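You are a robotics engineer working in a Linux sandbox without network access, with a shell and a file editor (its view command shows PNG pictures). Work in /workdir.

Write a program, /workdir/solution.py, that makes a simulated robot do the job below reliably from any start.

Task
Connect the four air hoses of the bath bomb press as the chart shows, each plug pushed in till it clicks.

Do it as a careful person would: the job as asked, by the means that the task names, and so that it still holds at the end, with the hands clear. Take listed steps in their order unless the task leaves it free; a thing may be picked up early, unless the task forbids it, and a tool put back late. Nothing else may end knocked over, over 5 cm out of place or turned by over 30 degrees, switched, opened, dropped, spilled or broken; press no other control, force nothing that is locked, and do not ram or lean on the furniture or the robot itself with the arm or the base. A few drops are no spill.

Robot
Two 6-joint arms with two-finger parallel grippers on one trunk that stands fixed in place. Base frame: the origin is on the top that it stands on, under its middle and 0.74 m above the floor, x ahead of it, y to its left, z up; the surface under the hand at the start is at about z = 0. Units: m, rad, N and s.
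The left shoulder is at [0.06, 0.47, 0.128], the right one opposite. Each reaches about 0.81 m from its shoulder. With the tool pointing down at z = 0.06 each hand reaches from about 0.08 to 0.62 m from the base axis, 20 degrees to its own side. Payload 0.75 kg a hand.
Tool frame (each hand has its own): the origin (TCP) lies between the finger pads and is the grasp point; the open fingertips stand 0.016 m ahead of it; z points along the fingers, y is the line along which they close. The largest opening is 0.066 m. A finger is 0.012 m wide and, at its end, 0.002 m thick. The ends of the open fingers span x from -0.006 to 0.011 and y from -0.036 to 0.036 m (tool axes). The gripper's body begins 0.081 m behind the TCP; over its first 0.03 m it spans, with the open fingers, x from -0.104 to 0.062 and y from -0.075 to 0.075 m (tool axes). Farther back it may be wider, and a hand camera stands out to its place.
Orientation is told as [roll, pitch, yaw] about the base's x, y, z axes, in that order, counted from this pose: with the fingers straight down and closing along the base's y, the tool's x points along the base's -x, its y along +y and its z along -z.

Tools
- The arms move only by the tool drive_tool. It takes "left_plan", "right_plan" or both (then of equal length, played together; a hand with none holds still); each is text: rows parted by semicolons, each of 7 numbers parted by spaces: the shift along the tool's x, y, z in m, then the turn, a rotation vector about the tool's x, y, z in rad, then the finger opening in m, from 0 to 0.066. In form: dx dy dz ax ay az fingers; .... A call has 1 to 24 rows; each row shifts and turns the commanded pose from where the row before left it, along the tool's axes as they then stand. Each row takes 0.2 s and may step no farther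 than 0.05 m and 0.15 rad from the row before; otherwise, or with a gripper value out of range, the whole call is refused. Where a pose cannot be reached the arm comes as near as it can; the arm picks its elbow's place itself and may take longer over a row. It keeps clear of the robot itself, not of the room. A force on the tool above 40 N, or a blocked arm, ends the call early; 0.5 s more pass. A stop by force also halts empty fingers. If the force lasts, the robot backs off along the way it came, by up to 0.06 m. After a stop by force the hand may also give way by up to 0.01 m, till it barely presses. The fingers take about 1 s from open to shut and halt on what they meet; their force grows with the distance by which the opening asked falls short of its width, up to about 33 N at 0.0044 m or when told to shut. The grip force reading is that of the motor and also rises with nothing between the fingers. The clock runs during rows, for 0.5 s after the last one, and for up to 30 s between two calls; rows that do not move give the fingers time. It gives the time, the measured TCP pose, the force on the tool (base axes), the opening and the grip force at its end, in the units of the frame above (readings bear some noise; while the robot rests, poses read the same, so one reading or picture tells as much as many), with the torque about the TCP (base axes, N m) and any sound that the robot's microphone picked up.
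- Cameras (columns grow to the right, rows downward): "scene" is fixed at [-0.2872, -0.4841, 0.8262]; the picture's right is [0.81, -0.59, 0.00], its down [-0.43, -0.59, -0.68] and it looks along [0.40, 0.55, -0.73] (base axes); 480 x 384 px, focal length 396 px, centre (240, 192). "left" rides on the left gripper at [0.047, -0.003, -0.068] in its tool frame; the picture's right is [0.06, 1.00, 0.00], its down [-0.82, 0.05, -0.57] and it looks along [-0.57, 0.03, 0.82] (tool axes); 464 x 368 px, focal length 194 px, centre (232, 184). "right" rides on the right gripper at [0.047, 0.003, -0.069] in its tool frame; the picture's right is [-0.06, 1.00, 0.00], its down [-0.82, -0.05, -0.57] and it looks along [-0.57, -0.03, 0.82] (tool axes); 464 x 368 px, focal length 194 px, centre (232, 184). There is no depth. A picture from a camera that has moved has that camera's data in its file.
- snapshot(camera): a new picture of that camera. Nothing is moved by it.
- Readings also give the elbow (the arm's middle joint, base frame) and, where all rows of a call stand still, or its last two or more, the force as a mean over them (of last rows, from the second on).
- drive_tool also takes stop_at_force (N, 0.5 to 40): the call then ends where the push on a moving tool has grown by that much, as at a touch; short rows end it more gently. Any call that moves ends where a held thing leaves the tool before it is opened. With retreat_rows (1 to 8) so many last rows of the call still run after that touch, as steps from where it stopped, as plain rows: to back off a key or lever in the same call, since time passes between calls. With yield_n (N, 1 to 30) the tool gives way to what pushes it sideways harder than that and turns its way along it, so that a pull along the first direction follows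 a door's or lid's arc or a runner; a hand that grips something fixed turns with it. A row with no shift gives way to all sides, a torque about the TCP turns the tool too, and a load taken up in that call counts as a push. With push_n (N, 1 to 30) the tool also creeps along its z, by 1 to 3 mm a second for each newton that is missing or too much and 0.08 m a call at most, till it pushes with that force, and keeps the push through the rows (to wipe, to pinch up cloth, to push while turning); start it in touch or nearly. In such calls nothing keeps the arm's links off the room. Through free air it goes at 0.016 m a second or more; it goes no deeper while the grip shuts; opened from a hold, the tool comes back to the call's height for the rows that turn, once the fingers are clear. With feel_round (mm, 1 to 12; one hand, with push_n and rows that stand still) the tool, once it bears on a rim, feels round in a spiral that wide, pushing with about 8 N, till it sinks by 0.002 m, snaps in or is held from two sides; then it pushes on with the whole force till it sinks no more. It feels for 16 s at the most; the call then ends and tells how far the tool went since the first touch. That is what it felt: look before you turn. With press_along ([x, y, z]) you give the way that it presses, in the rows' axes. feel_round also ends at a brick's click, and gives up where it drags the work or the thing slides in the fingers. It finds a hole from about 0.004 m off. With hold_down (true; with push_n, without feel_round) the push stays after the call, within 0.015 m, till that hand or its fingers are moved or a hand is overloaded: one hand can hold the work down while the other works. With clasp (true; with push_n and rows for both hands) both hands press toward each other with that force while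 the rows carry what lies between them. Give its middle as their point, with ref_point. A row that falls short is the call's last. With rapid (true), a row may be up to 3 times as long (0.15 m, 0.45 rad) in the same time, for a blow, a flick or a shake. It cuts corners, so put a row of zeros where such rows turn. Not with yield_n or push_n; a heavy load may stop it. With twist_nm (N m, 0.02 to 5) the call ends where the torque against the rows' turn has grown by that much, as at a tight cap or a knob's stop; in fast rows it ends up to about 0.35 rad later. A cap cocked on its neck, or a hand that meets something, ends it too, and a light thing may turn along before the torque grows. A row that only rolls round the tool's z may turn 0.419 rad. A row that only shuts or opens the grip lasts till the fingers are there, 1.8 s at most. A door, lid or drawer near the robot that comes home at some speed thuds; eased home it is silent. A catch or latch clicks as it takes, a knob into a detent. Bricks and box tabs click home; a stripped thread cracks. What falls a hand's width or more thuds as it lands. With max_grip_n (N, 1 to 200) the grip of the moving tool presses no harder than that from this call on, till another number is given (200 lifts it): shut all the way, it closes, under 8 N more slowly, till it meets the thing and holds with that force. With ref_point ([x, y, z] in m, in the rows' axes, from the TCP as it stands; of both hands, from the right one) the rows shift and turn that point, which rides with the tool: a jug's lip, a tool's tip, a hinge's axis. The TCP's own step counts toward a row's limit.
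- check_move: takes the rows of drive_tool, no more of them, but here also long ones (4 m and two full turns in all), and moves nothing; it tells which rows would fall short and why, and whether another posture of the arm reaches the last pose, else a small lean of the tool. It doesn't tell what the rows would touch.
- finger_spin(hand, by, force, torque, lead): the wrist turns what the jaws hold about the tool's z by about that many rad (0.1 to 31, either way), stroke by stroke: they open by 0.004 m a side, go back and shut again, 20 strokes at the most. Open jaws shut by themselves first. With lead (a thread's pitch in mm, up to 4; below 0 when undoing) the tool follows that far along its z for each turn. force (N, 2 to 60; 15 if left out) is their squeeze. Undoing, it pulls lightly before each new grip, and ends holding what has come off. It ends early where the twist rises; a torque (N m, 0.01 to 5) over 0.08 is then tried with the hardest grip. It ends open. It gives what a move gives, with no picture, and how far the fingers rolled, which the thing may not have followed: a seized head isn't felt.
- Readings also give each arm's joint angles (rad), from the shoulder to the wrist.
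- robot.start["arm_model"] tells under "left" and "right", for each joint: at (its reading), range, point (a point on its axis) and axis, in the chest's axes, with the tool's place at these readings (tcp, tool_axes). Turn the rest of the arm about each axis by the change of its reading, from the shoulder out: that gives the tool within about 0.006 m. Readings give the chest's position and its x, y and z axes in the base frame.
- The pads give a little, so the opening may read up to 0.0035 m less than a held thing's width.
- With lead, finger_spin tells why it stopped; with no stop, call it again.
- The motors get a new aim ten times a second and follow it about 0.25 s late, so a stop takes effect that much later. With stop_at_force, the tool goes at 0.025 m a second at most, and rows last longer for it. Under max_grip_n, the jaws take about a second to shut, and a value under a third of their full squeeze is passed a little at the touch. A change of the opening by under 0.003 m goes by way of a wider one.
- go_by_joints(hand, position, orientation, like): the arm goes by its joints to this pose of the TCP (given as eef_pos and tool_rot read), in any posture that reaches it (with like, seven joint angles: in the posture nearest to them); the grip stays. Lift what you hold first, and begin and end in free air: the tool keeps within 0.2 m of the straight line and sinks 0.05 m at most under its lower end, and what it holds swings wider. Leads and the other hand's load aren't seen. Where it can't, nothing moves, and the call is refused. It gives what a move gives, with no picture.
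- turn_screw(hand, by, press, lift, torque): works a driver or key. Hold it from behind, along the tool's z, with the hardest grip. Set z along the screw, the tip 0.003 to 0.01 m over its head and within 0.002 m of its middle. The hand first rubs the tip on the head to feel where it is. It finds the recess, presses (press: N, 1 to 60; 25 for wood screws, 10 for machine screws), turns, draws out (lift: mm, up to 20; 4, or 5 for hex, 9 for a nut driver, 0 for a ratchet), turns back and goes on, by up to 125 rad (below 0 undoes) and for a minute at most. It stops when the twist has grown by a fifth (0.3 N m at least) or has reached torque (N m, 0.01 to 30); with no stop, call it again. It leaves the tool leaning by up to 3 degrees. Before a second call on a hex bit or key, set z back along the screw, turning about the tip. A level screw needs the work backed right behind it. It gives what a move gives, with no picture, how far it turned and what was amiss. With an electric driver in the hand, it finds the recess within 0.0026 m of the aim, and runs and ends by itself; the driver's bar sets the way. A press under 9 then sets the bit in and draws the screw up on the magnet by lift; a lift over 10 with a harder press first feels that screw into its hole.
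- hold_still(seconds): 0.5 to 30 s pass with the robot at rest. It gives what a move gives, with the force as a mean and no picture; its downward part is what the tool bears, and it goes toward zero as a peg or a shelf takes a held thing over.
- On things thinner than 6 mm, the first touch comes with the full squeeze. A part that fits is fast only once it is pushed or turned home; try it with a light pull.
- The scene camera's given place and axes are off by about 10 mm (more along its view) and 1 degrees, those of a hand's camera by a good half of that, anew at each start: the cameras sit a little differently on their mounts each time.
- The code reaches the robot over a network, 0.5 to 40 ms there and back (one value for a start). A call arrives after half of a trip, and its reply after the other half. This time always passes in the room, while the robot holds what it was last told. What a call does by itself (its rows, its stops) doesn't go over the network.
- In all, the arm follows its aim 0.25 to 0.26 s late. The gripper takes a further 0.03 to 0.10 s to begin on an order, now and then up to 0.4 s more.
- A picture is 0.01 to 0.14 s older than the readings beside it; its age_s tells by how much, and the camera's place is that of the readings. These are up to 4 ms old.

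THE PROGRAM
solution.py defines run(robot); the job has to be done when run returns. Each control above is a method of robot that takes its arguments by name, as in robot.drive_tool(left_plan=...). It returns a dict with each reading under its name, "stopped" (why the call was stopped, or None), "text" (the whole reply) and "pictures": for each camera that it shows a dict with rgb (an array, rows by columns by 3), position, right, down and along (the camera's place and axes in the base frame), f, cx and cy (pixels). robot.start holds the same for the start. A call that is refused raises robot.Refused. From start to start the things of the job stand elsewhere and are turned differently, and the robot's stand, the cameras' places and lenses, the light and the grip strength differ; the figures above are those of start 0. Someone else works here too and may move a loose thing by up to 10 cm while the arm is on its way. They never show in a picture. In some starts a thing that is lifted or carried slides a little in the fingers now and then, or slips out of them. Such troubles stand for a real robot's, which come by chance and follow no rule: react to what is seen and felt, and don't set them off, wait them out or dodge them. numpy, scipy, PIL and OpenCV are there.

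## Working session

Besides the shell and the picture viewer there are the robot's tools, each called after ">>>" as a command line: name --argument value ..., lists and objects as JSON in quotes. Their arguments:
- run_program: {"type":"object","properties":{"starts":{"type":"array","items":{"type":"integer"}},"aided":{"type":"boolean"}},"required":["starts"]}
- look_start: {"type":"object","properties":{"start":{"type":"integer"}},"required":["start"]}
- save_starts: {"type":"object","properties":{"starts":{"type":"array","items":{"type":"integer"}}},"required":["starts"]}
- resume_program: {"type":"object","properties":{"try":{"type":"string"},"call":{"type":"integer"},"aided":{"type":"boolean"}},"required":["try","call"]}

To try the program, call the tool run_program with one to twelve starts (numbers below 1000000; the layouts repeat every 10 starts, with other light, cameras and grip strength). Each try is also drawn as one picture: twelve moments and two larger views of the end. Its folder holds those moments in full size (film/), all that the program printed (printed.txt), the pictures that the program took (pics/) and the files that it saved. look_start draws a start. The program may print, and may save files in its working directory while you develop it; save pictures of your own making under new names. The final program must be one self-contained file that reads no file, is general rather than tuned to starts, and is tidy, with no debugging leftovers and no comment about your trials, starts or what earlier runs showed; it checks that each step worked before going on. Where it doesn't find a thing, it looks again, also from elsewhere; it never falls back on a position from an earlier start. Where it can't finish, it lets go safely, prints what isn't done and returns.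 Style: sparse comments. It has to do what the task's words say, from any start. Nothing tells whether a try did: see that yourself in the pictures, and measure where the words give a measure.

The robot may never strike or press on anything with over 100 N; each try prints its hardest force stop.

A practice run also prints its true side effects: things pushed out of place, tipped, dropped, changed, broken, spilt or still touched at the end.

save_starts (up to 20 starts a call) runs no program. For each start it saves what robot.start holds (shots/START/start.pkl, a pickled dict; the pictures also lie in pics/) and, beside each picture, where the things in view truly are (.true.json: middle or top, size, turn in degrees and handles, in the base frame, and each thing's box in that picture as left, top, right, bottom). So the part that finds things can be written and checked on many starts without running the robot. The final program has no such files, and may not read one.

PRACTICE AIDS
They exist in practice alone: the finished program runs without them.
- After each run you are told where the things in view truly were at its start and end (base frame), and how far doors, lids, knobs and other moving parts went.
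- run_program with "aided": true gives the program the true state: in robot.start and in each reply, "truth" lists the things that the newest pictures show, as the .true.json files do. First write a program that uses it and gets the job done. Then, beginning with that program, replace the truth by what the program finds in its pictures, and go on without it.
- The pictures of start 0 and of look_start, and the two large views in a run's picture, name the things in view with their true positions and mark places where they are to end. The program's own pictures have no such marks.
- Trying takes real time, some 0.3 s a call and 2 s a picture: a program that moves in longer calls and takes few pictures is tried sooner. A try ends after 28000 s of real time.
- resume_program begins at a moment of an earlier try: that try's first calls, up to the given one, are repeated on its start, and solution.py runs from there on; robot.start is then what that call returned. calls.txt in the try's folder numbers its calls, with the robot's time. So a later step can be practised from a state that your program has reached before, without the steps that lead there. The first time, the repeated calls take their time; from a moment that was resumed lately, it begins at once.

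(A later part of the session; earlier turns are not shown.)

```bash
cd /workdir && cat src/c_plug.py src/d_arm.py
```

```text
def plug_radius(x):
    nose = np.sqrt(np.maximum(NIPPLE_R ** 2 - np.maximum(x - TIP + NIPPLE_R, 0) ** 2, 0))
    cone = np.interp(x, [TAIL, -BARREL_END], [TAIL_R, CONE_R], left=0)
    return np.where(x > BARREL_END, nose, np.where(x < -BARREL_END, cone, BARREL_R))


def plug_outline(eye):
    """The plug's outline from an eye in its frame: points, ways, outsides, brass, barrel behind."""
    rows, axis = [], np.array([1.0, 0, 0])
    bearing, away = np.arctan2(eye[2], eye[1]), np.hypot(eye[1], eye[2])

    def spoke(angle):
        return np.array([0, np.cos(bearing + angle), np.sin(bearing + angle)])

    for x0, x1, r0, r1, count, brass in ((-0.012, 0.012, BARREL_R, BARREL_R, 9, 0),
                                         (0.016, TIP - NIPPLE_R, NIPPLE_R, NIPPLE_R, 4, 1),
                                         (TAIL, -BARREL_END, TAIL_R, CONE_R, 5, 1)):
        slope = (r1 - r0) / (x1 - x0)
        angle = np.arccos(np.clip((r0 + slope * (eye[0] - x0)) / away, -1, 1))
        for side, x in itertools.product((1, -1), np.linspace(x0 + 0.001, x1 - 0.001, count)):
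            out = spoke(side * angle)
            rows.append([*(x * axis + (r0 + slope * (x - x0)) * out), *(axis + slope * out), *out, brass])
    for end, angle in itertools.product((1, -1), np.arange(-75, 76, 12.5) * DEG):
        angle += np.pi * (end * eye[0] > BARREL_END)
        rows.append([*(end * BARREL_END * axis + BARREL_R * spoke(angle)), *spoke(angle + np.pi / 2),
                     *(end * axis + spoke(angle)), 0])
    ball = (TIP - NIPPLE_R) * axis
    ahead = unit(np.cross(eye - ball, spoke(np.pi / 2)))
    for angle in np.arange(-60, 61, 20) * DEG:
        out = np.cos(angle) * ahead + np.sin(angle) * spoke(np.pi / 2)
        rows.append([*(ball + NIPPLE_R * out), *np.cross(out, unit(eye - ball)), *out, 1])
    rows = np.array(rows)
    points, along, outward, brass = rows[:, :3], rows[:, 3:6], rows[:, 6:9], rows[:, 9] > 0
    sight = unit(eye - points)
    normal = unit(np.cross(sight, along))
    normal *= np.sign((normal * outward).sum(1))[:, None]
    reach = np.arange(-0.04, 0.04, 0.0005)

    def meets(aside):
        ray = (points + aside * normal)[:, None] + sight[:, None] * reach[:, None]
        return np.hypot(ray[..., 1], ray[..., 2]) < plug_radius(ray[..., 0])

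    outer, inner = meets(0.0007), meets(-0.0007)
    covered = np.where(brass, (outer | inner)[:, reach > 0.005].any(1), outer.any(1))
    keep = ~covered & ~(brass & outer[:, reach >= 0].any(1))
    return points[keep], along[keep], normal[keep], brass[keep], outer.any(1)[keep]


def paint_strength(shot, colour):
    """An image that is high on this colour and rises linearly across its edges."""
    red, green, blue = shot.rgb.transpose(2, 0, 1)
    return {"red": red - green, "blue": blue - red, "yellow": green - blue, "brass": green - blue,
            "black": 0.7 * (1 - shot.rgb.max(2))}[colour]


def paint_share(shot, colour):
    """For each pixel, from 0 to 1, how much it looks like this colour."""
    red, green, blue = shot.rgb.transpose(2, 0, 1)
    top = shot.rgb.max(2)

    def above(value, low, high):
        return np.clip((value - low) / (high - low), 0, 1)

    if colour == "black":
        return above(-top, -0.72, -0.5) * above(-(top - shot.rgb.min(2)) / (top + 0.1), -0.4, -0.25)
    strength = {"red": red - 1.15 * green, "blue": blue - np.maximum(red, 0.9 * green)}.get(colour, green - blue)
    return above(strength / (top + 0.1), 0.1, 0.28)


def clutter(shot):
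    """For each pixel, from 0 to 1, how much it looks like a hose or a plug rather than bare table."""
    dark = np.clip((0.6 - shot.rgb.max(2)) / 0.12, 0, 1)
    return np.max([dark] + [paint_share(shot, colour) for colour in ("red", "blue", "yellow")], axis=0)


def plug_likeness(shot, colour, middles, axes, shares):
    """How well plugs with these middles and axes match the picture, about 1 at best."""
    camera = shot.camera()
    sight = unit(camera[:3, 3] - middles)
    across = unit(np.cross(axes, sight))
    lean = (axes * sight).sum(1)
    stretch = np.minimum(BARREL_R * np.abs(lean) / np.sqrt(1.01 - lean ** 2), 0.0095)
    paint, body, brass = shares

    def look(image, spots, unseen):
        spots = np.array(spots)
        along = spots[:, 0] + stretch[:, None] * spots[:, 2] * (spots[:, 0] * lean[:, None] < 0)
        px = shot.project(camera, middles[:, None] + along[..., None] * axes[:, None] + spots[:, 1:2] * across[:, None])
        return np.where(shot.shows(px), sample(image, px), unseen)

    barrel = look(body, [(x, y, 0) for x in (-0.0095, -0.004, 0.004, 0.0095) for y in (-0.005, 0, 0.005)], 0.3).mean(1)
    flanks = look(paint, [(x, y, 0) for y in (-0.0105, 0.0105) for x in (-0.01, 0, 0.01)], 0.5)
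    beside = flanks.reshape(-1, 2, 3).mean(2)
    shoulders = look(paint, [(x, y, np.sign(x) * 0.6) for x in (-0.0185, 0.018) for y in (-0.0068, 0.0068)], 0.5)
    nipple = look(brass, [(0.0175, 0, 0.8), (0.0215, 0, 0.3)], 0.2).mean(1)
    cone = look(brass, [(-0.017, 0, -0.7), (-0.0205, 0, -0.3)], 0.2).mean(1)
    hose = look(paint, [(x, y, 0) for x in (-0.03, -0.034, -0.038) for y in (-0.002, 0, 0.002)], 0.5)
    beyond = look(paint, [(x, y, 0) for x in (0.032, 0.036, 0.04) for y in (-0.002, 0, 0.002)], 0.3)
    lead = hose.reshape(-1, 3, 3).max(2).mean(1) - beyond.reshape(-1, 3, 3).max(2).mean(1)
    return barrel * (0.55 + 0.2 * lead + 0.25 * np.minimum(nipple, cone) - 0.35 * beside.min(1)
                     - 0.1 * beside.max(1) - 0.25 * shoulders.mean(1) + 0.2 * (nipple + cone - 2))


def spot_plugs(shot, colour, where, cover=()):
    """Lying plugs whose middles pass where(), best first: (score, pose). Hoses in cover may hide a part."""
    paint, brass = paint_share(shot, colour), paint_share(shot, "brass")
    body = np.max([paint] + [0.85 * cv2.dilate(shot.hoses[other], np.ones((3, 3))) for other in cover], axis=0)
    shares, camera = (paint, body, brass), shot.camera()
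    rows, columns = np.nonzero((body > 0.5) & (shot.hidden == 0))
    rays = shot.rays(camera, np.c_[columns, rows])
    rays = rays[rays[:, 2] < -0.2]
    middles = camera[:3, 3] + rays * (BARREL_R - camera[2, 3]) / rays[:, 2:]
    middles = np.unique(np.round(middles[:, :2] / 0.0015), axis=0) * 0.0015
    middles = np.c_[middles, np.full(len(middles), BARREL_R)]
    middles = middles[where(middles) & (np.linalg.norm(middles - camera[:3, 3], axis=1) < 0.4)]
    ring = np.array([[np.cos(a), np.sin(a), 0] for a in np.arange(8) * np.pi / 4])
    core = shot.project(camera, middles[:, None] + 0.0045 * ring)
    solid = (sample(body, core).mean(1) > 0.8) & (sample(paint, core).mean(1) > 0.3)
    near_brass = sample(brass, shot.project(camera, middles[:, None] + 0.02 * unit(
        np.vstack([ring + k * np.roll(ring, 1, axis=0) for k in (0, 0.35, 1, 2.9)])))).max(1, initial=0) > 0.4
    middles = middles[solid & near_brass]
    axes = np.array([[np.cos(a), np.sin(a), 0] for a in np.arange(0, 360, 7.5) * DEG])
    if not len(middles):
        return []
    scores = np.array([plug_likeness(shot, colour, middles, np.tile(a, (len(middles), 1)), shares) for a in axes])
    found = []
    while scores.max() > 0.4:
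        a, m = np.unravel_index(scores.argmax(), scores.shape)
        found.append((scores[a, m], axis_frame(middles[m], axes[a])))
        local = place(inverse(found[-1][1]), middles)
        scores[:, (np.abs(local[:, 0]) < 0.026) & (np.abs(local[:, 1]) < 0.012)] = 0
    return found


def fit_plug(views, colour, guess, spread, reaches=(5, 3, 2), start=None, in_hand=False):
    """Fits a plug's outline in views of (shot, camera); gives its pose and the share of the outline seen."""
    def posed(v):
        return guess @ nudge(np.r_[v[:3], 0, v[3:]])

    x = np.zeros(5)
    if start is not None:
        local = inverse(guess) @ start
        x = np.r_[local[:3, 3], -np.arcsin(local[2, 0]), np.arctan2(local[1, 0], local[0, 0])]
    images = [(-paint_strength(s, colour), -paint_strength(s, "brass")) for s, _ in views]
    for reach in reaches:
        data, expected = [], 0
        for (shot, camera), pair in zip(views, images):
            local = inverse(posed(x)) @ camera
            points, along, outward, brass, backed = plug_outline(local[:3, 3])
            px, normals = shot.normals(local, points, along, outward)
            for image, part in zip(pair, (~brass, brass & ~(backed & (colour == "yellow")))):
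                free = in_hand and (colour != "black" or image is pair[1])
                found, seen = shot.find_edges(image, px[part], normals[part], reach, 0.06, free)
                data.append((shot, camera, points[part][found], seen[found], normals[part][found]))
                expected += shot.shows(px[part] + 2 * normals[part], free).sum()

        def misses(v):
            back = inverse(posed(v))
            return np.concatenate([((s.project(back @ c, p) - u) * n).sum(1) for s, c, p, u, n in data]) / 0.7

        x = robust_fit(misses, x, spread, steps=3, scale=reach / 2)
    return posed(x), (np.abs(misses(x)) < 1.5).sum() / max(expected, 25)


def settle_on_hose(shot, paint, guess, aside):
    """The piece of lying hose that is at most this far beside the guess."""
    line = np.array(list(itertools.product(np.linspace(-0.012, 0.012, 9), (-0.0015, 0, 0.0015), [0])))
    moves = np.array(list(itertools.product(np.arange(-aside, aside + 1e-6, 0.00075), np.arange(-20, 21, 4))))
    pieces = [swung(guess @ frame(at=[0, y, 0]), angle) for y, angle in moves]
    scores = shot.values(paint, np.array([place(piece, line) for piece in pieces]), 0.3).mean(1)
    best = (scores - 0.05 * ((moves / [aside, 20]) ** 2).sum(1)).argmax()
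    return Sighting(scores[best], pieces[best], shot)


def trace_hose(shots, colour, plug, count=23):
    """Sightings of the hose behind a lying plug, a centimetre apart, each facing the plug."""
    paints, pieces, lost = [paint_share(shot, colour) for shot in shots], [], 0
    piece = axis_frame([*place(plug, [TAIL, 0, 0])[:2], HOSE_R], plug[:3, 0] * [1, 1, 0])
    while len(pieces) < count and lost < 3:
        seen = max((settle_on_hose(shot, paint, piece @ frame(at=[-0.01, 0, 0]), 0.003)
                    for shot, paint in zip(shots, paints)), key=lambda sighting: sighting.score)
        piece, lost = seen.pose, 0 if seen.score > 0.5 else lost + 1
        pieces.append(seen)
    return pieces[:len(pieces) - lost]


def right_way_round(plug, colour):
    """A doubtful sighting of a plug, turned round if the hose leaves it at the other end."""
    if plug.score > SURE:
        return plug
    turned = plug._replace(pose=swung(plug.pose, 180))
    behind, ahead = (len(trace_hose([plug.shot], colour, way.pose)) for way in (plug, turned))
    return turned if ahead > 2 * behind + 2 else plug


def hose_mask(shot, colour):
    """An image that is 1 on long things of this colour."""
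    paint = (paint_share(shot, colour) > 0.6) & (shot.clutter > 0.6) & (shot.hidden == 0)
    _, labels, stats, _ = cv2.connectedComponentsWithStats(paint.astype(np.uint8))
    return (paint & (stats[:, 2:4].max(1) > 60)[labels]).astype(np.float32)


def lain_on(shot, item, top, colours):
    """Whether a hose of one of these colours hides some of these points on the top of a lying thing."""
    return any(shot.values(shot.hoses[colour], place(item, top), 0).max() > 0.7 for colour in colours)


def finger_room(shot, item, radius, skew):
    """Where fingers turned by skew can come down round a lying thing: (cost, middle in its frame, opening)."""
    least = (radius + 0.007 * abs(np.sin(skew * DEG))) / abs(np.cos(skew * DEG))
    out = np.arange(0.002, 0.0096, 0.0005)
    strip = np.array([[[x, least + y, 0] for x in np.linspace(-0.006, 0.006, 7)] for y in out])
    eye = place(inverse(item), shot.camera()[:3, 3])
    own = (radius + 1.6 * np.linalg.norm(eye) / shot.focal) * np.hypot(*eye[1:]) / eye[2]
    choices = []
    for slide in (0, -0.003, 0.003, -0.006):
        jaws, sides = swung(frame(at=[slide, 0, 0]), skew), []
        for side in (1, -1):
            spots = place(jaws, strip * [1, side, 1])
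            met = (shot.values(shot.clutter, place(item, spots), 0.15) * (np.abs(spots[..., 1]) > own)).mean(1)
            sides.append(min((met[out < margin + 0.0026].max() + risk, least + margin)
                             for margin, risk in ((0.007, 0), (0.0045, 0.06), (0.002, 0.2))))
        (cost_left, left), (cost_right, right) = sides
        choices.append((cost_left ** 2 + cost_right ** 2 + 15 * abs(slide),
                        jaws @ frame(at=[0, (left - right) / 2, 0]), left + right))
    return min(choices, key=lambda choice: choice[0])


class Stuck(Exception):
    """A move could not be planned or did not get through."""


class Caught(Stuck):
    """A move met more force than a free hose gives."""


class Arm:
    """One arm: its calibration, and moves that allow for its soft, sticking joints."""
    STICTION = np.array([0.0058, 0.0095, 0.0085, 0.0035, 0.003, 0.005])
    STIFFNESS = np.array([72.0, 140, 180, 65, 60, 30])

    def __init__(self, robot, hand):
        self.robot, self.hand, self.side = robot, hand, 1 if hand == "left" else -1
        self.chain = Chain(robot.start, hand)
        self.offsets = np.zeros(12)
        self.clicks = 0
        self.read(robot.start)
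        picture = robot.start["pictures"].get(hand) or robot.snapshot(camera=hand)["pictures"][hand]
        axes = squared_up(np.c_[picture["right"], picture["down"], picture["along"]])
        self.mount = inverse(self.chain.pose(self.q)) @ frame(axes, picture["position"])
        self.aim, self.way, self.opening = self.q, np.zeros(6), min(self.gap, OPEN)

    def read(self, reply):
        told = frame(tool_rot(*reply[self.hand + "_tool_rot"]), reply[self.hand + "_eef_pos"])
        rough = np.array(reply[self.hand + "_joint angles"])[Chain.JOINTS]
        fine = self.chain.solve(told, rough)
        self.q = fine if fine is not None and np.abs(fine - rough).max() < 0.05 else rough
        self.gap = reply[self.hand + "_finger_gap"]
        self.force = np.array(reply[self.hand + "_contact_force"])
        self.listen(reply)

    def listen(self, reply):
        self.clicks += any(word in str(reply.get("heard")) for word in ("snap", "click"))

    def true_pose(self, q):
        return self.chain.pose(q + self.offsets[:6]) @ nudge(self.offsets[6:])

    def tool(self):
        return self.true_pose(self.q)

    def joints_for(self, pose, near):
        q = self.chain.solve(pose @ inverse(nudge(self.offsets[6:])), near + self.offsets[:6])
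        return None if q is None else q - self.offsets[:6]

    def within_limits(self, q, margin):
        return q is not None and ((q > self.chain.limits[:, 0] + margin) & (q < self.chain.limits[:, 1] - margin)).all()

    def posture(self, pose):
        """Joint angles of the elbow-up posture at this pose, whatever their limits, or None."""
        out = pose[:3, 3] - 0.2 * pose[:3, 2] - self.chain.points[0]
        swing = np.arctan2(-self.side * out[1], out[0])
        q = self.joints_for(pose, np.array([swing, 0.2, 1.6, 0, 1.4, swing + self.side * heading(pose)]))
        return None if q is None or q[4] < 0.2 else np.r_[q[:5], wrapped(q[5])]

    def look(self):
        reply = self.robot.snapshot(camera=self.hand)
        self.listen(reply)
        return Shot(self, reply["pictures"][self.hand], self.q, self.gap)

    def rows(self, aims):
        poses = [self.chain.pose(q) for q in [self.aim, *aims]]
        steps = [inverse(a) @ b for a, b in zip(poses, poses[1:])]
        return {self.hand + "_plan": "; ".join(
            " ".join(f"{v:.6f}" for v in (*s[:3, 3], *turn_vector(s[:3, :3]), self.opening)) for s in steps)}

    def send(self, aims, **guard):
        """Plays rows through these joint angles, and one at rest."""
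        rows, last = [], self.aim
        for q in aims:
            move = difference(self.chain.pose(q), self.chain.pose(last))
            count = int(max(np.linalg.norm(move[:3]) / 0.044, np.linalg.norm(move[3:]) / 0.135)) + 1
            rows += [last + (q - last) * (k + 1) / count for k in range(count)]
            last = q
        rows.append(last)
        for first in range(0, len(rows), 24):
            try:
                reply = self.robot.drive_tool(**self.rows(rows[first:first + 24]), **guard)
            except self.robot.Refused as refusal:
                raise Stuck(str(refusal)) from None
            self.read(reply)
            self.aim = rows[first:first + 24][-1]
            if reply["stopped"]:
                self.aim = self.q
                raise (Stuck if "left the tool" in reply["stopped"] else Caught)(reply["stopped"])

    def route(self, poses, roughly=False):
        """Joint angles along straight lines through the poses; None if they leave the arm's reach."""
        q, path, start = self.q, [], self.tool()
        for pose in poses:
            end = self.posture(pose)
            if end is None:
                return None
            spin = self.side * (end[5] - q[5] - end[0] + q[0])
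            spin += wrapped(heading(pose) - heading(start) - spin)
            lean = turn_vector(turn([0, 0, -spin]) @ pose[:3, :3] @ start[:3, :3].T)
            move = pose[:3, 3] - start[:3, 3]
            count = int(max(np.linalg.norm(move) / 0.03, np.hypot(spin, np.linalg.norm(lean)) / 0.12)) + 1
            for share in np.arange(1, count + 1) / count:
                rot = turn([0, 0, spin * share]) @ turn(lean * share) @ start[:3, :3]
                q = self.joints_for(frame(rot, start[:3, 3] + move * share), q)
                if roughly and q is not None:
                    q = np.clip(q, *(self.chain.limits + [0.03, -0.03]).T)
                if not self.within_limits(q, 0.02):
                    return None
                path.append(q)
            start = pose
        return path

    def clears_itself(self, path):
        some = [path[k] for k in np.unique(np.linspace(0, len(path) - 1, 24).round().astype(int))]
        try:
            return not self.robot.check_move(**self.rows(some)).get(self.hand + " hand would fall short")
        except self.robot.Refused:
            return False

    def friction(self, q):
        """The most that the joints' friction adds to the force reading in this posture."""
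        force_per_torque = np.linalg.pinv(self.chain.jacobian(q)[1].T)[:3]
        return np.linalg.norm(np.abs(force_per_torque) @ (self.STICTION * self.STIFFNESS))

    def follow(self, path):
        """Goes along a path; with something in the fingers slowly, and stopping if it catches."""
        before, limit = self.q, np.clip(2 * max(map(self.friction, [self.q, *path])) - 8, 18, 40)
        self.send(path, **({"stop_at_force": float(limit)} if self.opening == 0 else {}))
        late = path[-1] - (path[-3] if len(path) > 2 else before)
        self.take_stock(np.where(np.abs(late) > 0.012, np.sign(late), 0))
        if np.linalg.norm(difference(self.tool(), self.true_pose(path[-1])) * [1, 1, 1, 0.2, 0.2, 0.2]) > 0.028:
            raise Stuck("the arm fell short")

    def take_stock(self, moved):
        """Corrects the record of the command: a joint that has moved trails it by its stiction."""
        lag = np.clip(self.aim - self.q, -2 * self.STICTION, 2 * self.STICTION)
        self.aim = self.q + np.where(moved, (lag + moved * self.STICTION) / 2, lag)
        self.way = np.where(moved, moved, self.way)

    def creep(self, pose, tries=1, within=0.0007):
        """Short, exact steps, each joint aimed beyond its goal by as much as it sticks; True once there."""
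        for _ in range(tries):
            goal, before = self.joints_for(pose, self.q), self.q
            if not self.within_limits(goal, 0):
                raise Stuck("out of reach")
            way = np.sign(goal - before)
            lead = way * self.STICTION * np.where(way == self.way, 1, 0.75)
            aim = goal + lead
            aim = np.where(way * (aim - self.aim) > 0, aim, self.aim + goal - before)
            aim = np.where(np.abs(goal - before) > 0.001, aim, self.aim)
            self.send([(self.aim + aim) / 2, aim, aim])
            self.take_stock(np.where(np.abs(self.q - before) > 0.003, np.sign(self.q - before), 0))
            if distance(self.tool(), pose) < within:
                return True
        return False

    def bear(self, move, force):
        """Shifts the command by a small move, and by the give of the joints under more force."""
        jac = self.chain.jacobian(self.q + self.offsets[:6])[1]
        self.send([self.aim + np.linalg.solve(jac, move) + jac[:3].T @ force / self.STIFFNESS])

    def touch_down(self, pose):
        self.creep(pose, 2, 0.002)
        self.bear(np.zeros(6), np.array([0, 0, -4.0]))

    def grip(self, opening):
        self.opening = opening
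        self.send([self.aim] * 2)
```

```bash
cd /workdir && cat src/e_job.py
```

```text
def gripper_points():
    """Points on the half-open gripper's hull, in the tool frame."""
    edges = [((0.009, 0.019, 0.016), (0.026, 0.038, -0.05)), ((-0.001, 0.019, 0.016), (-0.026, 0.038, -0.05)),
             ((0.025, 0, -0.079), (0.025, 0.075, -0.079)), ((-0.022, 0, -0.079), (-0.022, 0.075, -0.079)),
             ((-0.104, 0.022, -0.098), (-0.117, 0.022, -0.12)), ((0.055, 0.012, -0.062), (0.062, 0.02, -0.09))]
    points = np.vstack([np.linspace(a, b, 7) for a, b in edges])
    return np.vstack([points, points * [1, -1, 1]])


GRIPPER = gripper_points()
PRESS_BOXES = (((-0.0025, -0.265, -1), (1, 0.265, 0.077)), ((0.04, -0.265, -1), (1, 0.265, 0.14)),
               ((0.05, -0.265, -1), (1, -0.115, 0.295)), ((0.15, -1, -1), (1, 1, 1)))
TILTS, PICK_OPENING = (25, 32), 0.030
TRAVEL_Z, PEEL_ZS = 0.10, (0.21, 0.18)
ARM_BASE_R, POST_R = 0.15, 0.07

# Poses of the left hand for the first pictures (x, y, z, yaw, tilt); the right hand mirrors them.
PRESS_VIEWS = ((0.17, 0.2, 0.2, -15, 35), (0.2, 0.22, 0.1, -20, 35), (0.19, 0.13, 0.13, -15, 45),
               (0.2, 0.1, 0.1, 25, 30), (0.2, 0.02, 0.13, -20, 35))
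TABLE_VIEWS = ((0.14, 0, 0.14, 0, -10), (0.14, 0.18, 0.17, 0, -10))

Take = namedtuple("Take", "cost arm item skew tilt by_hose")


def grasp_pose(item, tilt):
    """The tool's pose round a lying plug or hose, the fingertips just off the table."""
    pose = tool_pose(item[:3, 3], np.arctan2(item[1, 0], item[0, 0]) / DEG, tilt)
    depth = (0.0054 - 0.0057 * np.sin(tilt * DEG)) / np.cos(tilt * DEG)
    return pose @ frame(at=[-0.0035, 0, depth - 0.0165])


def take_pose(take):
    return shifted(grasp_pose(swung(take.item, take.skew), take.tilt), [0, 0, 0.0025 * take.by_hose])


def between_jaws(held):
    """A plug's pose in the tool frame once the jaws have centred it and turned it square."""
    x = unit(held[:3, 0] * [1, 0, 1])
    y = np.array([0, -np.sign(x[0]), 0])
    return frame(np.c_[x, y, np.cross(x, y)], held[:3, 3] * [1, 0, 1])


def holds_plug(arm):
    return 0.0115 < arm.gap < 0.0158


class Job:
    def __init__(self, robot):
        self.arms = [Arm(robot, hand) for hand in HANDS]
        self.press = None
        self.seated = set()
        self.lying = {colour: [] for colour in CHART}
        self.agenda, self.tried, self.snags = [], [], []
        self.searches = 0

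    def free_ports(self, colour):
        return [k for k in CHART[colour] if k not in self.seated]

    def connected(self, but):
        return [colour for colour in CHART if colour != but and self.seated & set(CHART[colour])]

    def port_pose(self, port, held, depth):
        """The tool's pose with the held plug's tip this deep in the port."""
        return self.press @ frame(at=PORTS[port] + [depth - TIP, 0, 0]) @ inverse(held)

    # Moving about

    def clear(self, arm, path):
        """Whether the gripper keeps off the press and the seated plugs all along the path."""
        if self.press is None:
            return True
        boxes = PRESS_BOXES + tuple((PORTS[k] - [0.045, 0.01, 0.01], PORTS[k] + 0.01) for k in self.seated)
        points = np.vstack([place(inverse(self.press) @ arm.true_pose(q), GRIPPER) for q in path])
        return not any(((points > low) & (points < high)).all(1).any() for low, high in boxes)

    def can_stand(self, arm, pose):
        """The arm's joint angles at this pose, or None if it is out of reach or has no room there."""
        if np.hypot(*pose[:2, 3]) < POST_R or np.hypot(*(pose[:3, 3] - arm.chain.points[0])[:2]) < ARM_BASE_R:
            return None
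        q = arm.posture(pose)
        return q if arm.within_limits(q, 0.11) and self.clear(arm, [q]) else None

    def way_over(self, start, goal, height):
        """Poses that lead up from start, round the robot's post and down to goal."""
        up, over = (shifted(pose, [0, 0, max(height - pose[2, 3], 0)]) for pose in (start, goal))
        line = np.linspace(up[:3, 3], over[:3, 3], 9)[1:-1]
        nearest = line[np.hypot(*line[:, :2].T).argmin()]
        via = []
        if np.hypot(*nearest[:2]) < min(0.14, np.hypot(*up[:2, 3]), np.hypot(*over[:2, 3])) - 0.01:
            via = [frame(up[:3, :3], [0.16, *nearest[1:]])]
        poses = [start, up, *via, over, goal]
        return [b for a, b in zip(poses, poses[1:]) if np.abs(a - b).max() > 1e-6] or [goal]

    def feasible(self, arm, *stops, height=TRAVEL_Z):
        poses = [p for a, b in zip((arm.tool(),) + stops, stops) for p in self.way_over(a, b, height)]
        path = arm.route(poses)
        if not path or not self.clear(arm, path):
            return False
        self.make_room(arm)
        return arm.clears_itself(path)

    def can_take(self, take, *then):
        """Whether the arm can make this grasp, with some room to spare from the robot's body, and go on."""
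        grasp = take_pose(take)
        post, base = -grasp[:2, 3], take.arm.chain.points[0, :2] - grasp[:2, 3]
        inward = unit(post if np.hypot(*post) < np.hypot(*base) else base)
        return (self.can_stand(take.arm, grasp) is not None
                and self.feasible(take.arm, shifted(grasp, [*0.008 * inward, -0.007]))
                and self.feasible(take.arm, grasp, *then))

    def shift(self, arm, *poses):
        path = arm.route(poses, roughly=True)
        if path is None:
            raise Stuck("out of reach")
        arm.follow(path)

    def travel(self, arm, goal, height=TRAVEL_Z):
        self.shift(arm, *self.way_over(arm.tool(), goal, height))

    def park(self, arm):
        here, home = arm.tool(), tool_pose([0.2, 0.37 * arm.side, 0.27], 0, 0)
        if distance(here, home) > 0.03:
            up = shifted(here, [0, 0, max(TRAVEL_Z - here[2, 3], 0)])
            via = frame(here[:3, :3], [np.clip(here[0, 3], 0.14, 0.2), here[1, 3], max(here[2, 3], 0.15)])
            via[1, 3] += 0.03 * arm.side * (arm.side * here[1, 3] < 0)
            arm.follow(arm.route([up, via, home], roughly=True) or [arm.posture(home)])

    def make_room(self, arm):
        self.park(self.arms[arm is self.arms[0]])

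    # Looking

    def survey(self, higher):
        """Calibrates cameras and joints on the press, and notes where the plugs lie."""
        shots, of_table = [], []
        for arm in self.arms:
            arm.opening = OPEN
            self.park(arm)
        for arm in self.arms:
            own = []
            self.make_room(arm)
            for x, y, z, yaw, tilt in PRESS_VIEWS + TABLE_VIEWS:
                self.shift(arm, tool_pose([x, y * arm.side, z + higher], yaw * arm.side, tilt))
                own.append(arm.look())
            mount = fit_mount(own, arm.mount)
            if mount is None:
                raise Stuck("the fingers were not seen")
            arm.mount = mount
            for shot in own:
                shot.hide_fingers()
            shots += own
            of_table += own[len(PRESS_VIEWS):]
        matches = [match_nuts(shot) for shot in shots]
        if not any(matches):
            raise Stuck("the press was not seen")
        guess = press_frame(*np.median([match[2] for match in matches if match], axis=0))
        self.press = calibrate(self.arms, shots, matches, guess)
        for shot, colour in itertools.product(of_table, CHART):
            self.note_plugs(shot, colour)

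    def loose_plugs(self, shot, colour, near=None):
        back, eye = inverse(self.press), shot.camera()[:3, 3]
        seated = [place(self.press, PORTS[k] - [BARREL_END, 0, 0]) for k in CHART[colour] if k in self.seated]

        def where(middles):
            local = place(back, middles)
            good = (local[:, 0] < -0.004) | (np.abs(local[:, 1]) > 0.265)
            for spot in seated:
                good &= np.linalg.norm(np.cross(unit(middles - eye), spot - eye), axis=1) > 0.014
            return good if near is None else good & (np.linalg.norm(middles - near, axis=1) < 0.02)

        return [Sighting(score, pose, shot) for score, pose in spot_plugs(shot, colour, where)]

    def note_plugs(self, shot, colour):
        """Adds the plugs in a picture to those known, keeping the likeliest."""
        def trust(plug):
            return plug.score - 0.08 * sum(distance(take.item, plug.pose) < 0.015 for take in self.tried)

        kept = []
        for plug in sorted(self.lying[colour] + self.loose_plugs(shot, colour), key=trust, reverse=True):
            if plug.score > 0.5 and all(distance(plug.pose, other.pose) > 0.013 for other in kept):
                kept.append(plug)
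        self.lying[colour] = kept[:len(self.free_ports(colour))]

    def look_down(self, x, y, tilt=-5):
        """A picture of the table round this place, by whichever hand gets there more easily, or None."""
        for back in (0, 0.03, -0.03):
            goal = tool_pose([x - back, y, 0.14 + abs(back)], 0, tilt)
            for arm in sorted(self.arms, key=lambda a: np.linalg.norm(a.tool()[:2, 3] - [x, y]) - a.side * y):
                if arm.side * y > -0.04 and self.feasible(arm, goal):
                    arm.opening = OPEN
                    self.travel(arm, goal)
                    return arm.look()
        return None

    def find(self, colour):
        """Looks down at the table, first where the colour was last seen, till its loose plugs show."""
        hints = [plug.pose[:3, 3] for plug in self.lying[colour]]
        x, y, _ = np.mean(hints or place(self.press, PORTS[self.free_ports(colour)] - [0.12, 0, 0]), axis=0)
        y += (0, 0.07, -0.07)[self.searches % 3]
        self.searches += 1
        self.lying[colour] = []
        views = [(a, b, tilt) for a, tilt in ((0.19, -5), (0.14, -22)) for b in np.arange(-0.3, 0.31, 0.15)]
        views.sort(key=lambda view: np.hypot(view[0] + 0.004 * view[2] - x, view[1] - y))
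        views.insert(0, (np.clip(x + 0.01, 0.13, 0.19), np.clip(y, -0.3, 0.3), -5 if x > 0.085 else -18))
        for count, view in enumerate(views):
            shot = self.look_down(*view)
            if shot:
                self.note_plugs(shot, colour)
            sure = [plug for plug in self.lying[colour] if plug.score > (SURE if count < 3 else 0.7)]
            if len(sure) == len(self.free_ports(colour)):
                break
        return [right_way_round(plug, colour) for plug in self.lying[colour]]

    def see_hose(self, colour, plug):
        """The pieces of a plug's hose; takes another look if much of it does not show."""
        pieces = trace_hose([plug.shot], colour, plug.pose)
        if len(pieces) < 18:
            x, y, _ = place(pieces[-1].pose if pieces else plug.pose, [-0.04, 0, 0])
            shot = self.look_down(np.clip(x + 0.03, 0.13, self.press[0, 3] - 0.06), np.clip(y, -0.3, 0.3))
            pieces = max(pieces, trace_hose([plug.shot, shot or plug.shot], colour, plug.pose), key=len)
        return pieces

    def see_held(self, arm, shot, colour, held):
        """The held plug's pose in the tool frame, from a picture."""
        if not holds_plug(arm):
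            raise Stuck("the plug has left the fingers")
        pose, share = fit_plug([(shot, arm.mount)], colour, held, [0.002, 0.0004, 0.0015, 0.1, 0.02], in_hand=True)
        if share >= 0.8:
            return pose
        for slide, sink, tip in itertools.product((-0.007, 0, 0.007), (-0.003, 0.003), (-0.25, 0, 0.25)):
            other, better = fit_plug([(shot, arm.mount)], colour, held, [0.006, 0.0004, 0.003, 0.2, 0.02],
                                     start=held @ nudge([slide, 0, sink, 0, tip, 0]), in_hand=True)
            if better > share + 0.05:
                pose, share = other, better
        return pose

    def see_port(self, shot, port):
        """How far one port's nut lies from where it is expected, or None if it does not show."""
        camera = inverse(self.press) @ shot.camera()
        x = np.zeros(3)
        for reach in (6, 3, 2):
            index, seen, normals, facing = press_edges(shot, shifted(camera, -x), reach)
            own = EDGE_PORT[index] == port
            edges = index[own], seen[own], normals[own], facing
            if own.sum() < 6:
                return None
            x = robust_fit(lambda v: edge_misses(shot, shifted(camera, -v), edges) / 0.5,
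                           x, [0.001, 0.003, 0.002], scale=reach)
        return self.press[:3, :3] @ x

    # Choosing

    def way_is_crossed(self, colour, plugs, pieces):
        """Whether a loose hose lies across these plugs' way to their ports."""
        mouths = place(self.press, PORTS[self.free_ports(colour)] * [1, 1, 0] + [-0.04, 0, HOSE_R])
        ways = np.vstack([np.linspace(plug.pose[:3, 3], mouth, 80) for plug in plugs for mouth in mouths])
        loose = [other for other in CHART if other not in (colour, *self.connected(colour))]
        return any(lain_on(shot, np.eye(4), ways, loose) for shot in {sighting.shot for sighting in plugs + pieces})

    def pinned(self, colour, plug, pieces):
        """Index of the last piece of hose that a connected hose pins down on the plug's way to a port, or None."""
        others, back = self.connected(colour), inverse(self.press)
        farthest = np.argmax([0] + [distance(piece.pose, plug.pose) for piece in pieces])
        span = [(back @ plug.pose)[1, 3], *PORTS[self.free_ports(colour), 1]]
        under = [k for k, piece in enumerate(pieces[:farthest]) if lain_on(piece.shot, piece.pose, HOSE_TOP, others)
                 and (k < 2 or min(span) < (back @ piece.pose)[1, 3] < max(span))]
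        snagged = any(distance(plug.pose, snag) < 0.03 for snag in self.snags)
        if snagged or lain_on(plug.shot, plug.pose, PLUG_TOP, others):
            under.append(0)
        return max(under, default=None)

    def grudge(self, arm, item, skew):
        """Cost of trying again what has been tried at this place."""
        return sum(1.5 + (t.arm is arm) + (t.skew == skew) for t in self.tried if distance(t.item, item) < 0.015)

    def routes_to_port(self, colour, plug, skews):
        """Ways to take a plug lying like this straight to a port: (take, port, seat)."""
        for arm, skew, tilt in itertools.product(self.arms, skews, TILTS):
            grasp = grasp_pose(swung(plug, skew), tilt)
            q0 = self.can_stand(arm, grasp)
            for port in self.free_ports(colour) if q0 is not None else ():
                seat = self.port_pose(port, between_jaws(inverse(grasp) @ plug), HOME_DEPTH)
                q1 = self.can_stand(arm, seat)
                if q1 is not None:
                    out = seat[:2, 3] - arm.chain.points[0, :2]
                    reach, lever = np.linalg.norm(out), abs(out[1])
                    cost = (skew / 20) ** 2 + 0.8 * abs(q1[5] - q0[5]) + 4 * reach + 30 * max(lever - 0.46, 0)
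                    cost += 0.8 * (tilt != TILTS[PORT_NAMES[port].startswith("ram")])
                    yield Take(cost, arm, plug, skew, tilt, False), port, seat

    def choose(self, colour, plugs, pins, patience):
        """The best (take, port) that can be carried out with no more trouble than this, or None."""
< truncated lines 296-379 >
..._hose(self, colour, take):
        """Takes a hose that lies on the table or a little above it; gives its pose in the tool frame, or None."""
        arm, piece = take.arm, take.item
        for aside in (0.024, 0.009):
            shot = arm.look()
            score, piece, _ = settle_on_hose(shot, paint_share(shot, colour), piece, aside)
            grasp = take_pose(take._replace(item=piece))
            if score < 0.5 or self.can_stand(arm, grasp) is None:
                return None
            arm.creep(shifted(grasp, [0, 0, 0.04]), 2, 0.002)
        _, middle, opening = finger_room(shot, piece, HOSE_R, take.skew)
        grasp = take_pose(take._replace(item=piece @ middle, skew=0))
        arm.grip(opening)
        arm.creep(shifted(grasp, [0, 0, 0.016]), 3, 0.0015)
        arm.touch_down(grasp)
        held = inverse(arm.tool()) @ piece
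        arm.grip(0)
        return held if 0.0005 < arm.gap < 0.004 else None

    def pick(self, colour, take):
        self.tried.append(take)
        take.arm.opening = PICK_OPENING
        self.travel(take.arm, shifted(take_pose(take), [0, 0, 0.05]))
        return (self.pick_hose if take.by_hose else self.pick_plug)(colour, take)

    def set_down(self, arm, pose):
        self.travel(arm, shifted(pose, [0, 0, 0.015]))
        arm.creep(shifted(pose, [0, 0, 0.003]))

    def let_go(self, arm):
        if arm.opening == 0:
            arm.grip(0.026)
        back = shifted(arm.tool(), [0, 0, 0.015]) @ frame(at=[0, 0, -0.04])
        self.shift(arm, back if arm.route([back], roughly=True) else shifted(arm.tool(), [0, 0, 0.035]))

    def lay_aside(self, colour, plugs):
        """Moves a plug that can't go straight to a port to where it can; False if there is no way."""
        ports = place(self.press, PORTS[self.free_ports(colour)])
        shot = self.look_down(0.15, np.clip((ports[:, 1].mean() + plugs[0].pose[1, 3]) / 2, -0.25, 0.25))
        takes = [(take, plug.pose) for plug in plugs for take in self.all_takes(colour, plug)]
        takes.sort(key=lambda pair: pair[0].cost)
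        for take, plug in itertools.islice((pair for pair in takes if self.can_take(pair[0])), 8):
            arm, grasp = take.arm, take_pose(take)
            hold = inverse(axis_frame([*plug[:2, 3], BARREL_R], plug[:3, 0] * [1, 1, 0])) @ grasp
            hold = hold if take.by_hose else inverse(between_jaws(inverse(grasp) @ plug))
            spots = (spot for spot in self.free_spots(colour, shot or plugs[0].shot, plug)
                     if self.can_stand(arm, spot @ hold) is not None and any(self.routes_to_port(colour, spot, [0])))
            for spot in itertools.islice(spots, 4):
                if self.feasible(arm, grasp, spot @ hold):
                    if self.pick(colour, take) is not None:
                        self.set_down(arm, spot @ hold)
                        self.lying[colour] = [Sighting(0, spot, None)]
                    self.let_go(arm)
                    return True
        return False

    def drags(self, colour, pieces, pin):
        """Ways to draw a plug past the pinned piece of its hose: (cost, take, the tool's pose at the end)."""
        pivot, shots = pieces[pin].pose[:3, 3], {piece.shot for piece in pieces}
        anchors = place(self.press, PORTS[[k for k in CHART[colour] if k in self.seated]])
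        for take in self.hose_takes(colour, pieces[pin:]):
            length = 0.034 + 0.01 * [piece.pose is take.item for piece in pieces].index(True)
            out = take.item[:3, 3] - pivot
            for angle, past in itertools.product((0, -25, 25, -50, 50), (0.08, 0.05)):
                end = pivot + turn([0, 0, angle * DEG]) @ unit(out) * (length + past)
                slack = (np.linalg.norm(anchors - end, axis=1) < HOSE_LENGTH[colour] - length).all()
                if slack and end[0] > 0.08 and np.linalg.norm(out) > 0.028:
                    line = np.linspace(take.item[:3, 3], end, 50)
                    cost = take.cost + abs(angle) / 40 - 30 * past - 10 * np.linalg.norm(out)
                    cost -= 4 * take.arm.side * end[1]
                    cost += 2.5 * any(lain_on(shot, np.eye(4), line, self.connected(colour)) for shot in shots)
                    yield cost, take, shifted(take_pose(take), end - line[0])

    def draw_out(self, colour, pieces, pin):
        """Drags a plug by its hose from under the connected hoses, or just elsewhere; False if there is no way."""
        drags = sorted(self.drags(colour, pieces, pin) if pieces else (), key=lambda drag: drag[0])
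        drags = ((take, end) for _, take, end in drags
                 if all(self.can_stand(take.arm, pose) is not None for pose in (take_pose(take), end)))
        for take, end in itertools.islice(drags, 30):
            if self.can_take(take, end):
                if self.pick(colour, take) is not None:
                    self.set_down(take.arm, end)
                    pivot = pieces[pin].pose
                    self.lying[colour] = [Sighting(0, shifted(pivot, 0.07 * unit(end[:3, 3] - pivot[:3, 3])), None)]
                self.let_go(take.arm)
                return True
        return False

    def draw_into_sight(self, colour):
        """Follows a hose from its seated plug to where it is lost, and pulls it out there; False if there is no way."""
        traces, views = [[]], ((0.09, 0), (0.06, 0.07), (0.06, -0.07))
        for port, (back, aside) in itertools.product(self.seated & set(CHART[colour]), views):
            tail = place(self.press, PORTS[port] + [[TAIL - BARREL_END, 0, 0], [TAIL - BARREL_END - 0.01, 0, 0]])
            shot = self.look_down(tail[0, 0] - back, tail[0, 1] + aside)
            if shot:
                eye = shot.camera()[:3, 3]
                near, far = eye + (tail - eye) * (HOSE_R - eye[2]) / (tail[0, 2] - eye[2])
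                traces.append(trace_hose([shot], colour, axis_frame(near, near - far) @ frame(at=[-TAIL, 0, 0]), 50))
        pieces = [piece._replace(pose=swung(piece.pose, 180)) for piece in max(traces, key=len)[:7:-1]]
        return self.draw_out(colour, pieces, 0)

    def line_up(self, arm, colour, port, held):
        """Looks at plug and port; gives the plug's pose in the tool frame and how far the port lies off."""
        for back, low in ((0.02, 0.002), (0.03, 0.012), (0.04, -0.01)):
            arm.creep(shifted(self.port_pose(port, held, -back), [0, 0, -low]), 2, 0.002)
            shot = arm.look()
            held, error = self.see_held(arm, shot, colour, held), self.see_port(shot, port)
            if error is not None:
                return held, error
        raise Stuck("the port was not seen")

    def tipped_clear(self, arm, port, held):
        """The held plug's pose, leant a little about its tip if the gripper would else touch the press."""
        for lean in (0, 4, 8):
            leant = held @ nudge([TIP, 0, 0, 0, lean * DEG, 0]) @ frame(at=[-TIP, 0, 0])
            q = arm.joints_for(self.port_pose(port, leant, HOME_DEPTH), arm.q)
            if q is not None and self.clear(arm, [q]):
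                return leant
        raise Stuck("the plug sits badly in the fingers")

    def insert(self, arm, colour, port, held):
        """Lines the held plug up with the port and pushes it home; True once it has clicked."""
        for aside in (0, 0.0015, -0.0015):
            held, error = self.line_up(arm, colour, port, held)
            mouth = shifted(self.port_pose(port, self.tipped_clear(arm, port, held), 0), error + [0, 0, aside])
            arm.creep(shifted(mouth, -0.011 * self.press[:3, 0]))
            arm.creep(shifted(mouth, -0.003 * self.press[:3, 0]), 5, 0.0013)
            if self.push_home(arm, mouth):
                return True
            self.back_out(arm, port, held)
        return False

    def back_out(self, arm, port, held):
        for depth in (-0.004, -0.03):
            arm.creep(self.port_pose(port, held, depth), 2, 0.006)

    def push_home(self, arm, mouth):
        """Raises the push step by step, keeping the hand on the port's axis, till the click."""
        axis, clicks = self.press[:3, 0], arm.clicks
        with suppress(Stuck):
            arm.creep(shifted(mouth, 0.002 * axis))
            push, last = 0, (arm.tool()[:3, 3] - mouth[:3, 3]) @ axis
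            while arm.clicks == clicks and push < 36 and -arm.force @ axis < 33:
                miss = difference(mouth, arm.tool())
                depth = -miss[:3] @ axis
                if push >= 9 and depth < 0.0025 or depth > 0.018 or not holds_plug(arm):
                    break
                miss[:3] += axis * (2 * depth - last)
                # Near the limit of the joints' give there is room for one more step only, so it is a larger one.
                more = 2.25 if np.abs(arm.aim - arm.q).max() < 0.108 else 5.5
                arm.bear(miss * [1, 1, 1, 0.7, 0.7, 0.7], more * axis)
                push, last = push + more, depth
        arm.send([arm.q])
        if arm.clicks == clicks:
            return False
        home = arm.tool()
        arm.bear(np.zeros(6), -9 * axis)
        fast = (home[:3, 3] - arm.tool()[:3, 3]) @ axis < 0.006
        arm.send([arm.q])
        return fast

    def deliver(self, colour, arm, port, held, rest, heights=()):
        """Plugs in what the hand holds; if that fails, lays it down with the tool at the pose rest."""
        try:
            front = self.port_pose(port, held, -0.04)
            self.travel(arm, front, next((z for z in heights if self.feasible(arm, front, height=z)), TRAVEL_Z))
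            if self.insert(arm, colour, port, held):
                self.seated.add(port)
                print(f"{colour} plug clicked into {PORT_NAMES[port]}")
        except Stuck as trouble:
            print(f"{colour} plug for {PORT_NAMES[port]}: {trouble}")
            self.snags += [rest] * isinstance(trouble, Caught)
        if port not in self.seated and holds_plug(arm):
            if distance(arm.tool(), self.port_pose(port, held, 0)) < 0.02:
                self.back_out(arm, port, held)
            self.set_down(arm, rest)
        self.let_go(arm)

    def check_port(self, colour, port):
        """Looks whether the port holds its plug; one that is not home is drawn out and plugged in anew."""
        seat = self.press @ frame(at=PORTS[port] - [BARREL_END, 0, 0])
        shot = self.look_down(seat[0, 3] - 0.11, seat[1, 3])
        if shot is None:
            return
        barrel = place(seat, list(itertools.product((-0.004, 0, 0.004, 0.008), (-0.004, 0, 0.004), [0.003])))
        if shot.values(paint_share(shot, colour), barrel, 1).mean() < 0.65:
            return self.seated.discard(port)
        plug, _ = max((fit_plug([(shot, shot.camera())], colour, seat, [0.005, 0.0015, 0.001, 0.03, 0.03],
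                                start=seat @ frame(at=[-out, 0, 0])) for out in (0, 0.006)), key=lambda fit: fit[1])
        if port in self.seated and distance(plug, seat) < 0.005:
            return
        self.seated.discard(port)
        grasp, arm = grasp_pose(plug, TILTS[1]), self.arms[int(seat[1, 3] < 0)]
        if self.feasible(arm, grasp):
            arm.opening = PICK_OPENING
            self.travel(arm, shifted(grasp, [0, 0, 0.02]))
            arm.creep(grasp, 3, 0.0015)
            held = between_jaws(inverse(arm.tool()) @ plug)
            arm.grip(0)
            self.back_out(arm, port, held)
            self.deliver(colour, arm, port, held, shifted(grasp, [-0.09, 0, BARREL_R - PORTS[port, 2]]))

    def connect(self, colour):
        """One attempt at one plug of this colour."""
        plugs = self.find(colour)
        if not plugs:
            if self.draw_into_sight(colour):
                return
            self.agenda = [other for other in self.agenda if other != colour]
            raise Stuck("no loose plug was seen")
        hoses = [self.see_hose(colour, plug) for plug in plugs]
        # Lifted high, a loose hose comes off its neighbours instead of sliding under them.
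        heights = PEEL_ZS if len(plugs) == 2 and self.way_is_crossed(colour, plugs, sum(hoses, [])) else ()
        pins = [self.pinned(colour, plug, hose) for plug, hose in zip(plugs, hoses)]
        buried = [(hose, pin) for hose, pin in zip(hoses, pins) if pin is not None]
        if self.searches % 5 and any(self.draw_out(colour, hose, pin) for hose, pin in buried):
            return
        choice = self.choose(colour, plugs, pins, 5.5)
        if choice is None and (self.lay_aside(colour, plugs) or any(self.draw_out(colour, hose, 0) for hose in hoses)):
            return
        choice = choice or self.choose(colour, plugs, pins, np.inf)
        if choice is None:
            raise Stuck("no plug is within reach")
        take, port = choice
        held = self.pick(colour, take)
        if held is None:
            return self.let_go(take.arm)
        self.attempt(self.deliver, colour, take.arm, port, held, take_pose(take), heights)
        if port not in self.seated:
            self.check_port(colour, port)
        if port in self.seated:
            self.lying[colour], self.searches = [plug for plug in plugs if plug.pose is not take.item], 0

    def attempt(self, step, *arguments):
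        """Runs a step; if it gets stuck, says why and frees the hands."""
        try:
            step(*arguments)
        except (Stuck, ValueError) as trouble:
            print(*arguments[:1], "stuck:", trouble)
            for arm in self.arms:
                with suppress(Stuck):
                    low = frame(arm.tool()[:3, :3], [*arm.tool()[:2, 3], 0.025])
                    if arm.opening == 0 and arm.gap > 0.0005 and (inverse(self.press) @ low)[0, 3] < -0.05:
                        self.shift(arm, low)
                with suppress(Stuck):
                    if arm.opening == 0 or arm.tool()[2, 3] < TRAVEL_Z - 0.02:
                        self.let_go(arm)

    def work(self):
        """Connects hose after hose, looks all ports over, and goes back to what is missing."""
        for _ in range(3):
            self.agenda = [colour for colour in CHART for _ in range(8)]
            while self.agenda:
                colour = self.agenda.pop(0)
                if self.free_ports(colour):
                    self.attempt(self.connect, colour)
            for colour, port in sorted(((c, k) for c in CHART for k in CHART[c]), key=lambda pair: pair[1]):
                self.attempt(self.check_port, colour, port)
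            if len(self.seated) == len(PORTS):
                return


def run(robot):
    job = Job(robot)
    for higher in (0, 0.04):
        if job.press is None:
            job.attempt(lambda: job.survey(higher))
    if job.press is not None:
        job.work()
    for arm in job.arms:
        job.attempt(lambda: job.park(arm))
    missing = [f"{colour} plug in {PORT_NAMES[port]}" for colour in CHART for port in job.free_ports(colour)]
    print("Not done: " + ", ".join(missing) if missing else "All four hoses are connected.")
```

```bash
cd /workdir && sed -n 290,385p src/e_job.py
```

```text
                    cost = (skew / 20) ** 2 + 0.8 * abs(q1[5] - q0[5]) + 4 * reach + 30 * max(lever - 0.46, 0)
                    cost += 0.8 * (tilt != TILTS[PORT_NAMES[port].startswith("ram")])
                    yield Take(cost, arm, plug, skew, tilt, False), port, seat

    def choose(self, colour, plugs, pins, patience):
        """The best (take, port) that can be carried out with no more trouble than this, or None."""
        each = [list(self.routes_to_port(colour, plug.pose, (0, -10, 10, -20, 20, -30, 30))) for plug in plugs]
        ranked = []
        for k, plug in enumerate(plugs):
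            for take, port, seat in each[k]:
                trouble = 8 * finger_room(plug.shot, plug.pose, BARREL_R, take.skew)[0]
                trouble += self.grudge(take.arm, plug.pose, take.skew)
                cost = take.cost + trouble + 6 * (pins[k] is not None)
                if len(plugs) == 2:
                    on_left = place(inverse(plug.pose), plugs[1 - k].pose[:3, 3])[1] < 0
                    cost += 2.5 * on_left + 2.5 * (on_left != (port == CHART[colour][0]))
                    cost += 4 * all(other[1] == port for other in each[1 - k])
                if trouble < patience:
                    ranked.append((cost, take, port, seat))
        for _, take, port, seat in sorted(ranked, key=lambda option: option[0]):
            if self.can_take(take, shifted(seat, -0.05 * self.press[:3, 0])):
                return take, port
        return None

    def hose_takes(self, colour, pieces):
        """Ways to get hold of these pieces of hose, away from any other hose that lies on them."""
        others = [other for other in CHART if other != colour]
        crossed = [piece.pose for piece in pieces if lain_on(piece.shot, piece.pose, HOSE_TOP, others)]
        for _, item, shot in pieces:
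            cost = 8 * finger_room(shot, item, HOSE_R, 0)[0] + 4 * any(distance(item, c) < 0.025 for c in crossed)
            for arm, flip, tilt in itertools.product(self.arms, (0, 180), (0, 20)):
                yield Take(cost + tilt / 40 + self.grudge(arm, item, flip), arm, item, flip, tilt, True)

    def all_takes(self, colour, plug):
        """Every way to get hold of a plug, by its barrel or by its hose."""
        for skew in (0, -15, 15, -30, 30):
            cost = 8 * finger_room(plug.shot, plug.pose, BARREL_R, skew)[0] + (skew / 20) ** 2
            for arm, flip, tilt in itertools.product(self.arms, (0, 180), (25, 5)):
                extra = flip / 180 + (25 - tilt) / 20 + self.grudge(arm, plug.pose, skew + flip)
                yield Take(cost + extra, arm, plug.pose, skew + flip, tilt, False)
        for take in self.hose_takes(colour, trace_hose([plug.shot], colour, plug.pose)):
            if distance(take.item, plug.pose) > 0.038:
                yield take._replace(cost=take.cost + 1 + 25 * distance(take.item, plug.pose))

    def free_spots(self, colour, shot, plug):
        """Clear places on the table for this plug, near its port, best first."""
        patch = np.array(list(itertools.product(np.arange(-0.028, 0.029, 0.004), np.arange(-0.02, 0.021, 0.004), [0])))
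        ports, spots = place(self.press, PORTS[self.free_ports(colour)]), []
        for x, y, yaw in itertools.product(np.arange(-0.22, -0.07, 0.035), np.arange(-0.36, 0.33, 0.04),
                                           range(-180, 180, 30)):
            spot = swung(self.press @ frame(at=[x, y, BARREL_R]), yaw)
            cost = 20 * shot.values(shot.clutter, place(spot, patch), 0.15).mean() + abs(yaw) / 150
            cost += 3 * np.linalg.norm(ports - spot[:3, 3], axis=1).min() + 10 * distance(spot, plug)
            cost += np.linalg.norm(difference(spot, plug)[3:])
            roomy = min(np.linalg.norm(spot[:2, 3] - arm.chain.points[0, :2]) for arm in self.arms) > ARM_BASE_R + 0.04
            if roomy and spot[0, 3] > 0.09 and np.hypot(*spot[:2, 3]) > 0.145 and distance(spot, plug) > 0.05:
                spots.append((cost, spot))
        return [spot for _, spot in sorted(spots, key=lambda s: s[0])]

    # Handling

    def pick_plug(self, colour, take):
        """Takes a plug from the table; gives its pose in the tool frame, or None."""
        arm = take.arm
        shot = arm.look()
        seen = [plug.pose for plug in self.loose_plugs(shot, colour, take.item[:3, 3])
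                if plug.pose[:3, 0] @ take.item[:3, 0] > 0.85]
        if not seen:
            return None
        guess, spread = min(seen, key=lambda pose: distance(pose, take.item)), [0.004, 0.004, 0.0015, 0.06, 0.15]
        views = [(shot, shot.camera())]
        plug, share = fit_plug(views, colour, guess, spread)
        skew = (take.skew + difference(take.item, plug)[5] / DEG).round()
        _, middle, opening = finger_room(shot, plug, BARREL_R, skew)
        for height in (0.022, 0.008):
            if share < 0.4:
                return None
            arm.creep(shifted(grasp_pose(plug @ middle, take.tilt), [0, 0, height]), 2 + (opening < 0.027), 0.002)
            shot = arm.look()
            views.append((shot, shot.camera()))
            plug, share = fit_plug(views, colour, guess, spread, start=plug)
            if abs(opening - arm.opening) > 0.003:
                arm.grip(opening)
        if not arm.creep(grasp_pose(plug @ middle, take.tilt), 2, 0.004):
            return None
        held = between_jaws(inverse(arm.tool()) @ plug)
        arm.grip(0)
        return held if holds_plug(arm) else None

    def pick_hose(self, colour, take):
        """Takes a hose that lies on the table or a little above it; gives its pose in the tool frame, or None."""
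        arm, piece = take.arm, take.item
        for aside in (0.024, 0.009):
            shot = arm.look()
            score, piece, _ = settle_on_hose(shot, paint_share(shot, colour), piece, aside)
            grasp = take_pose(take._replace(item=piece))
```

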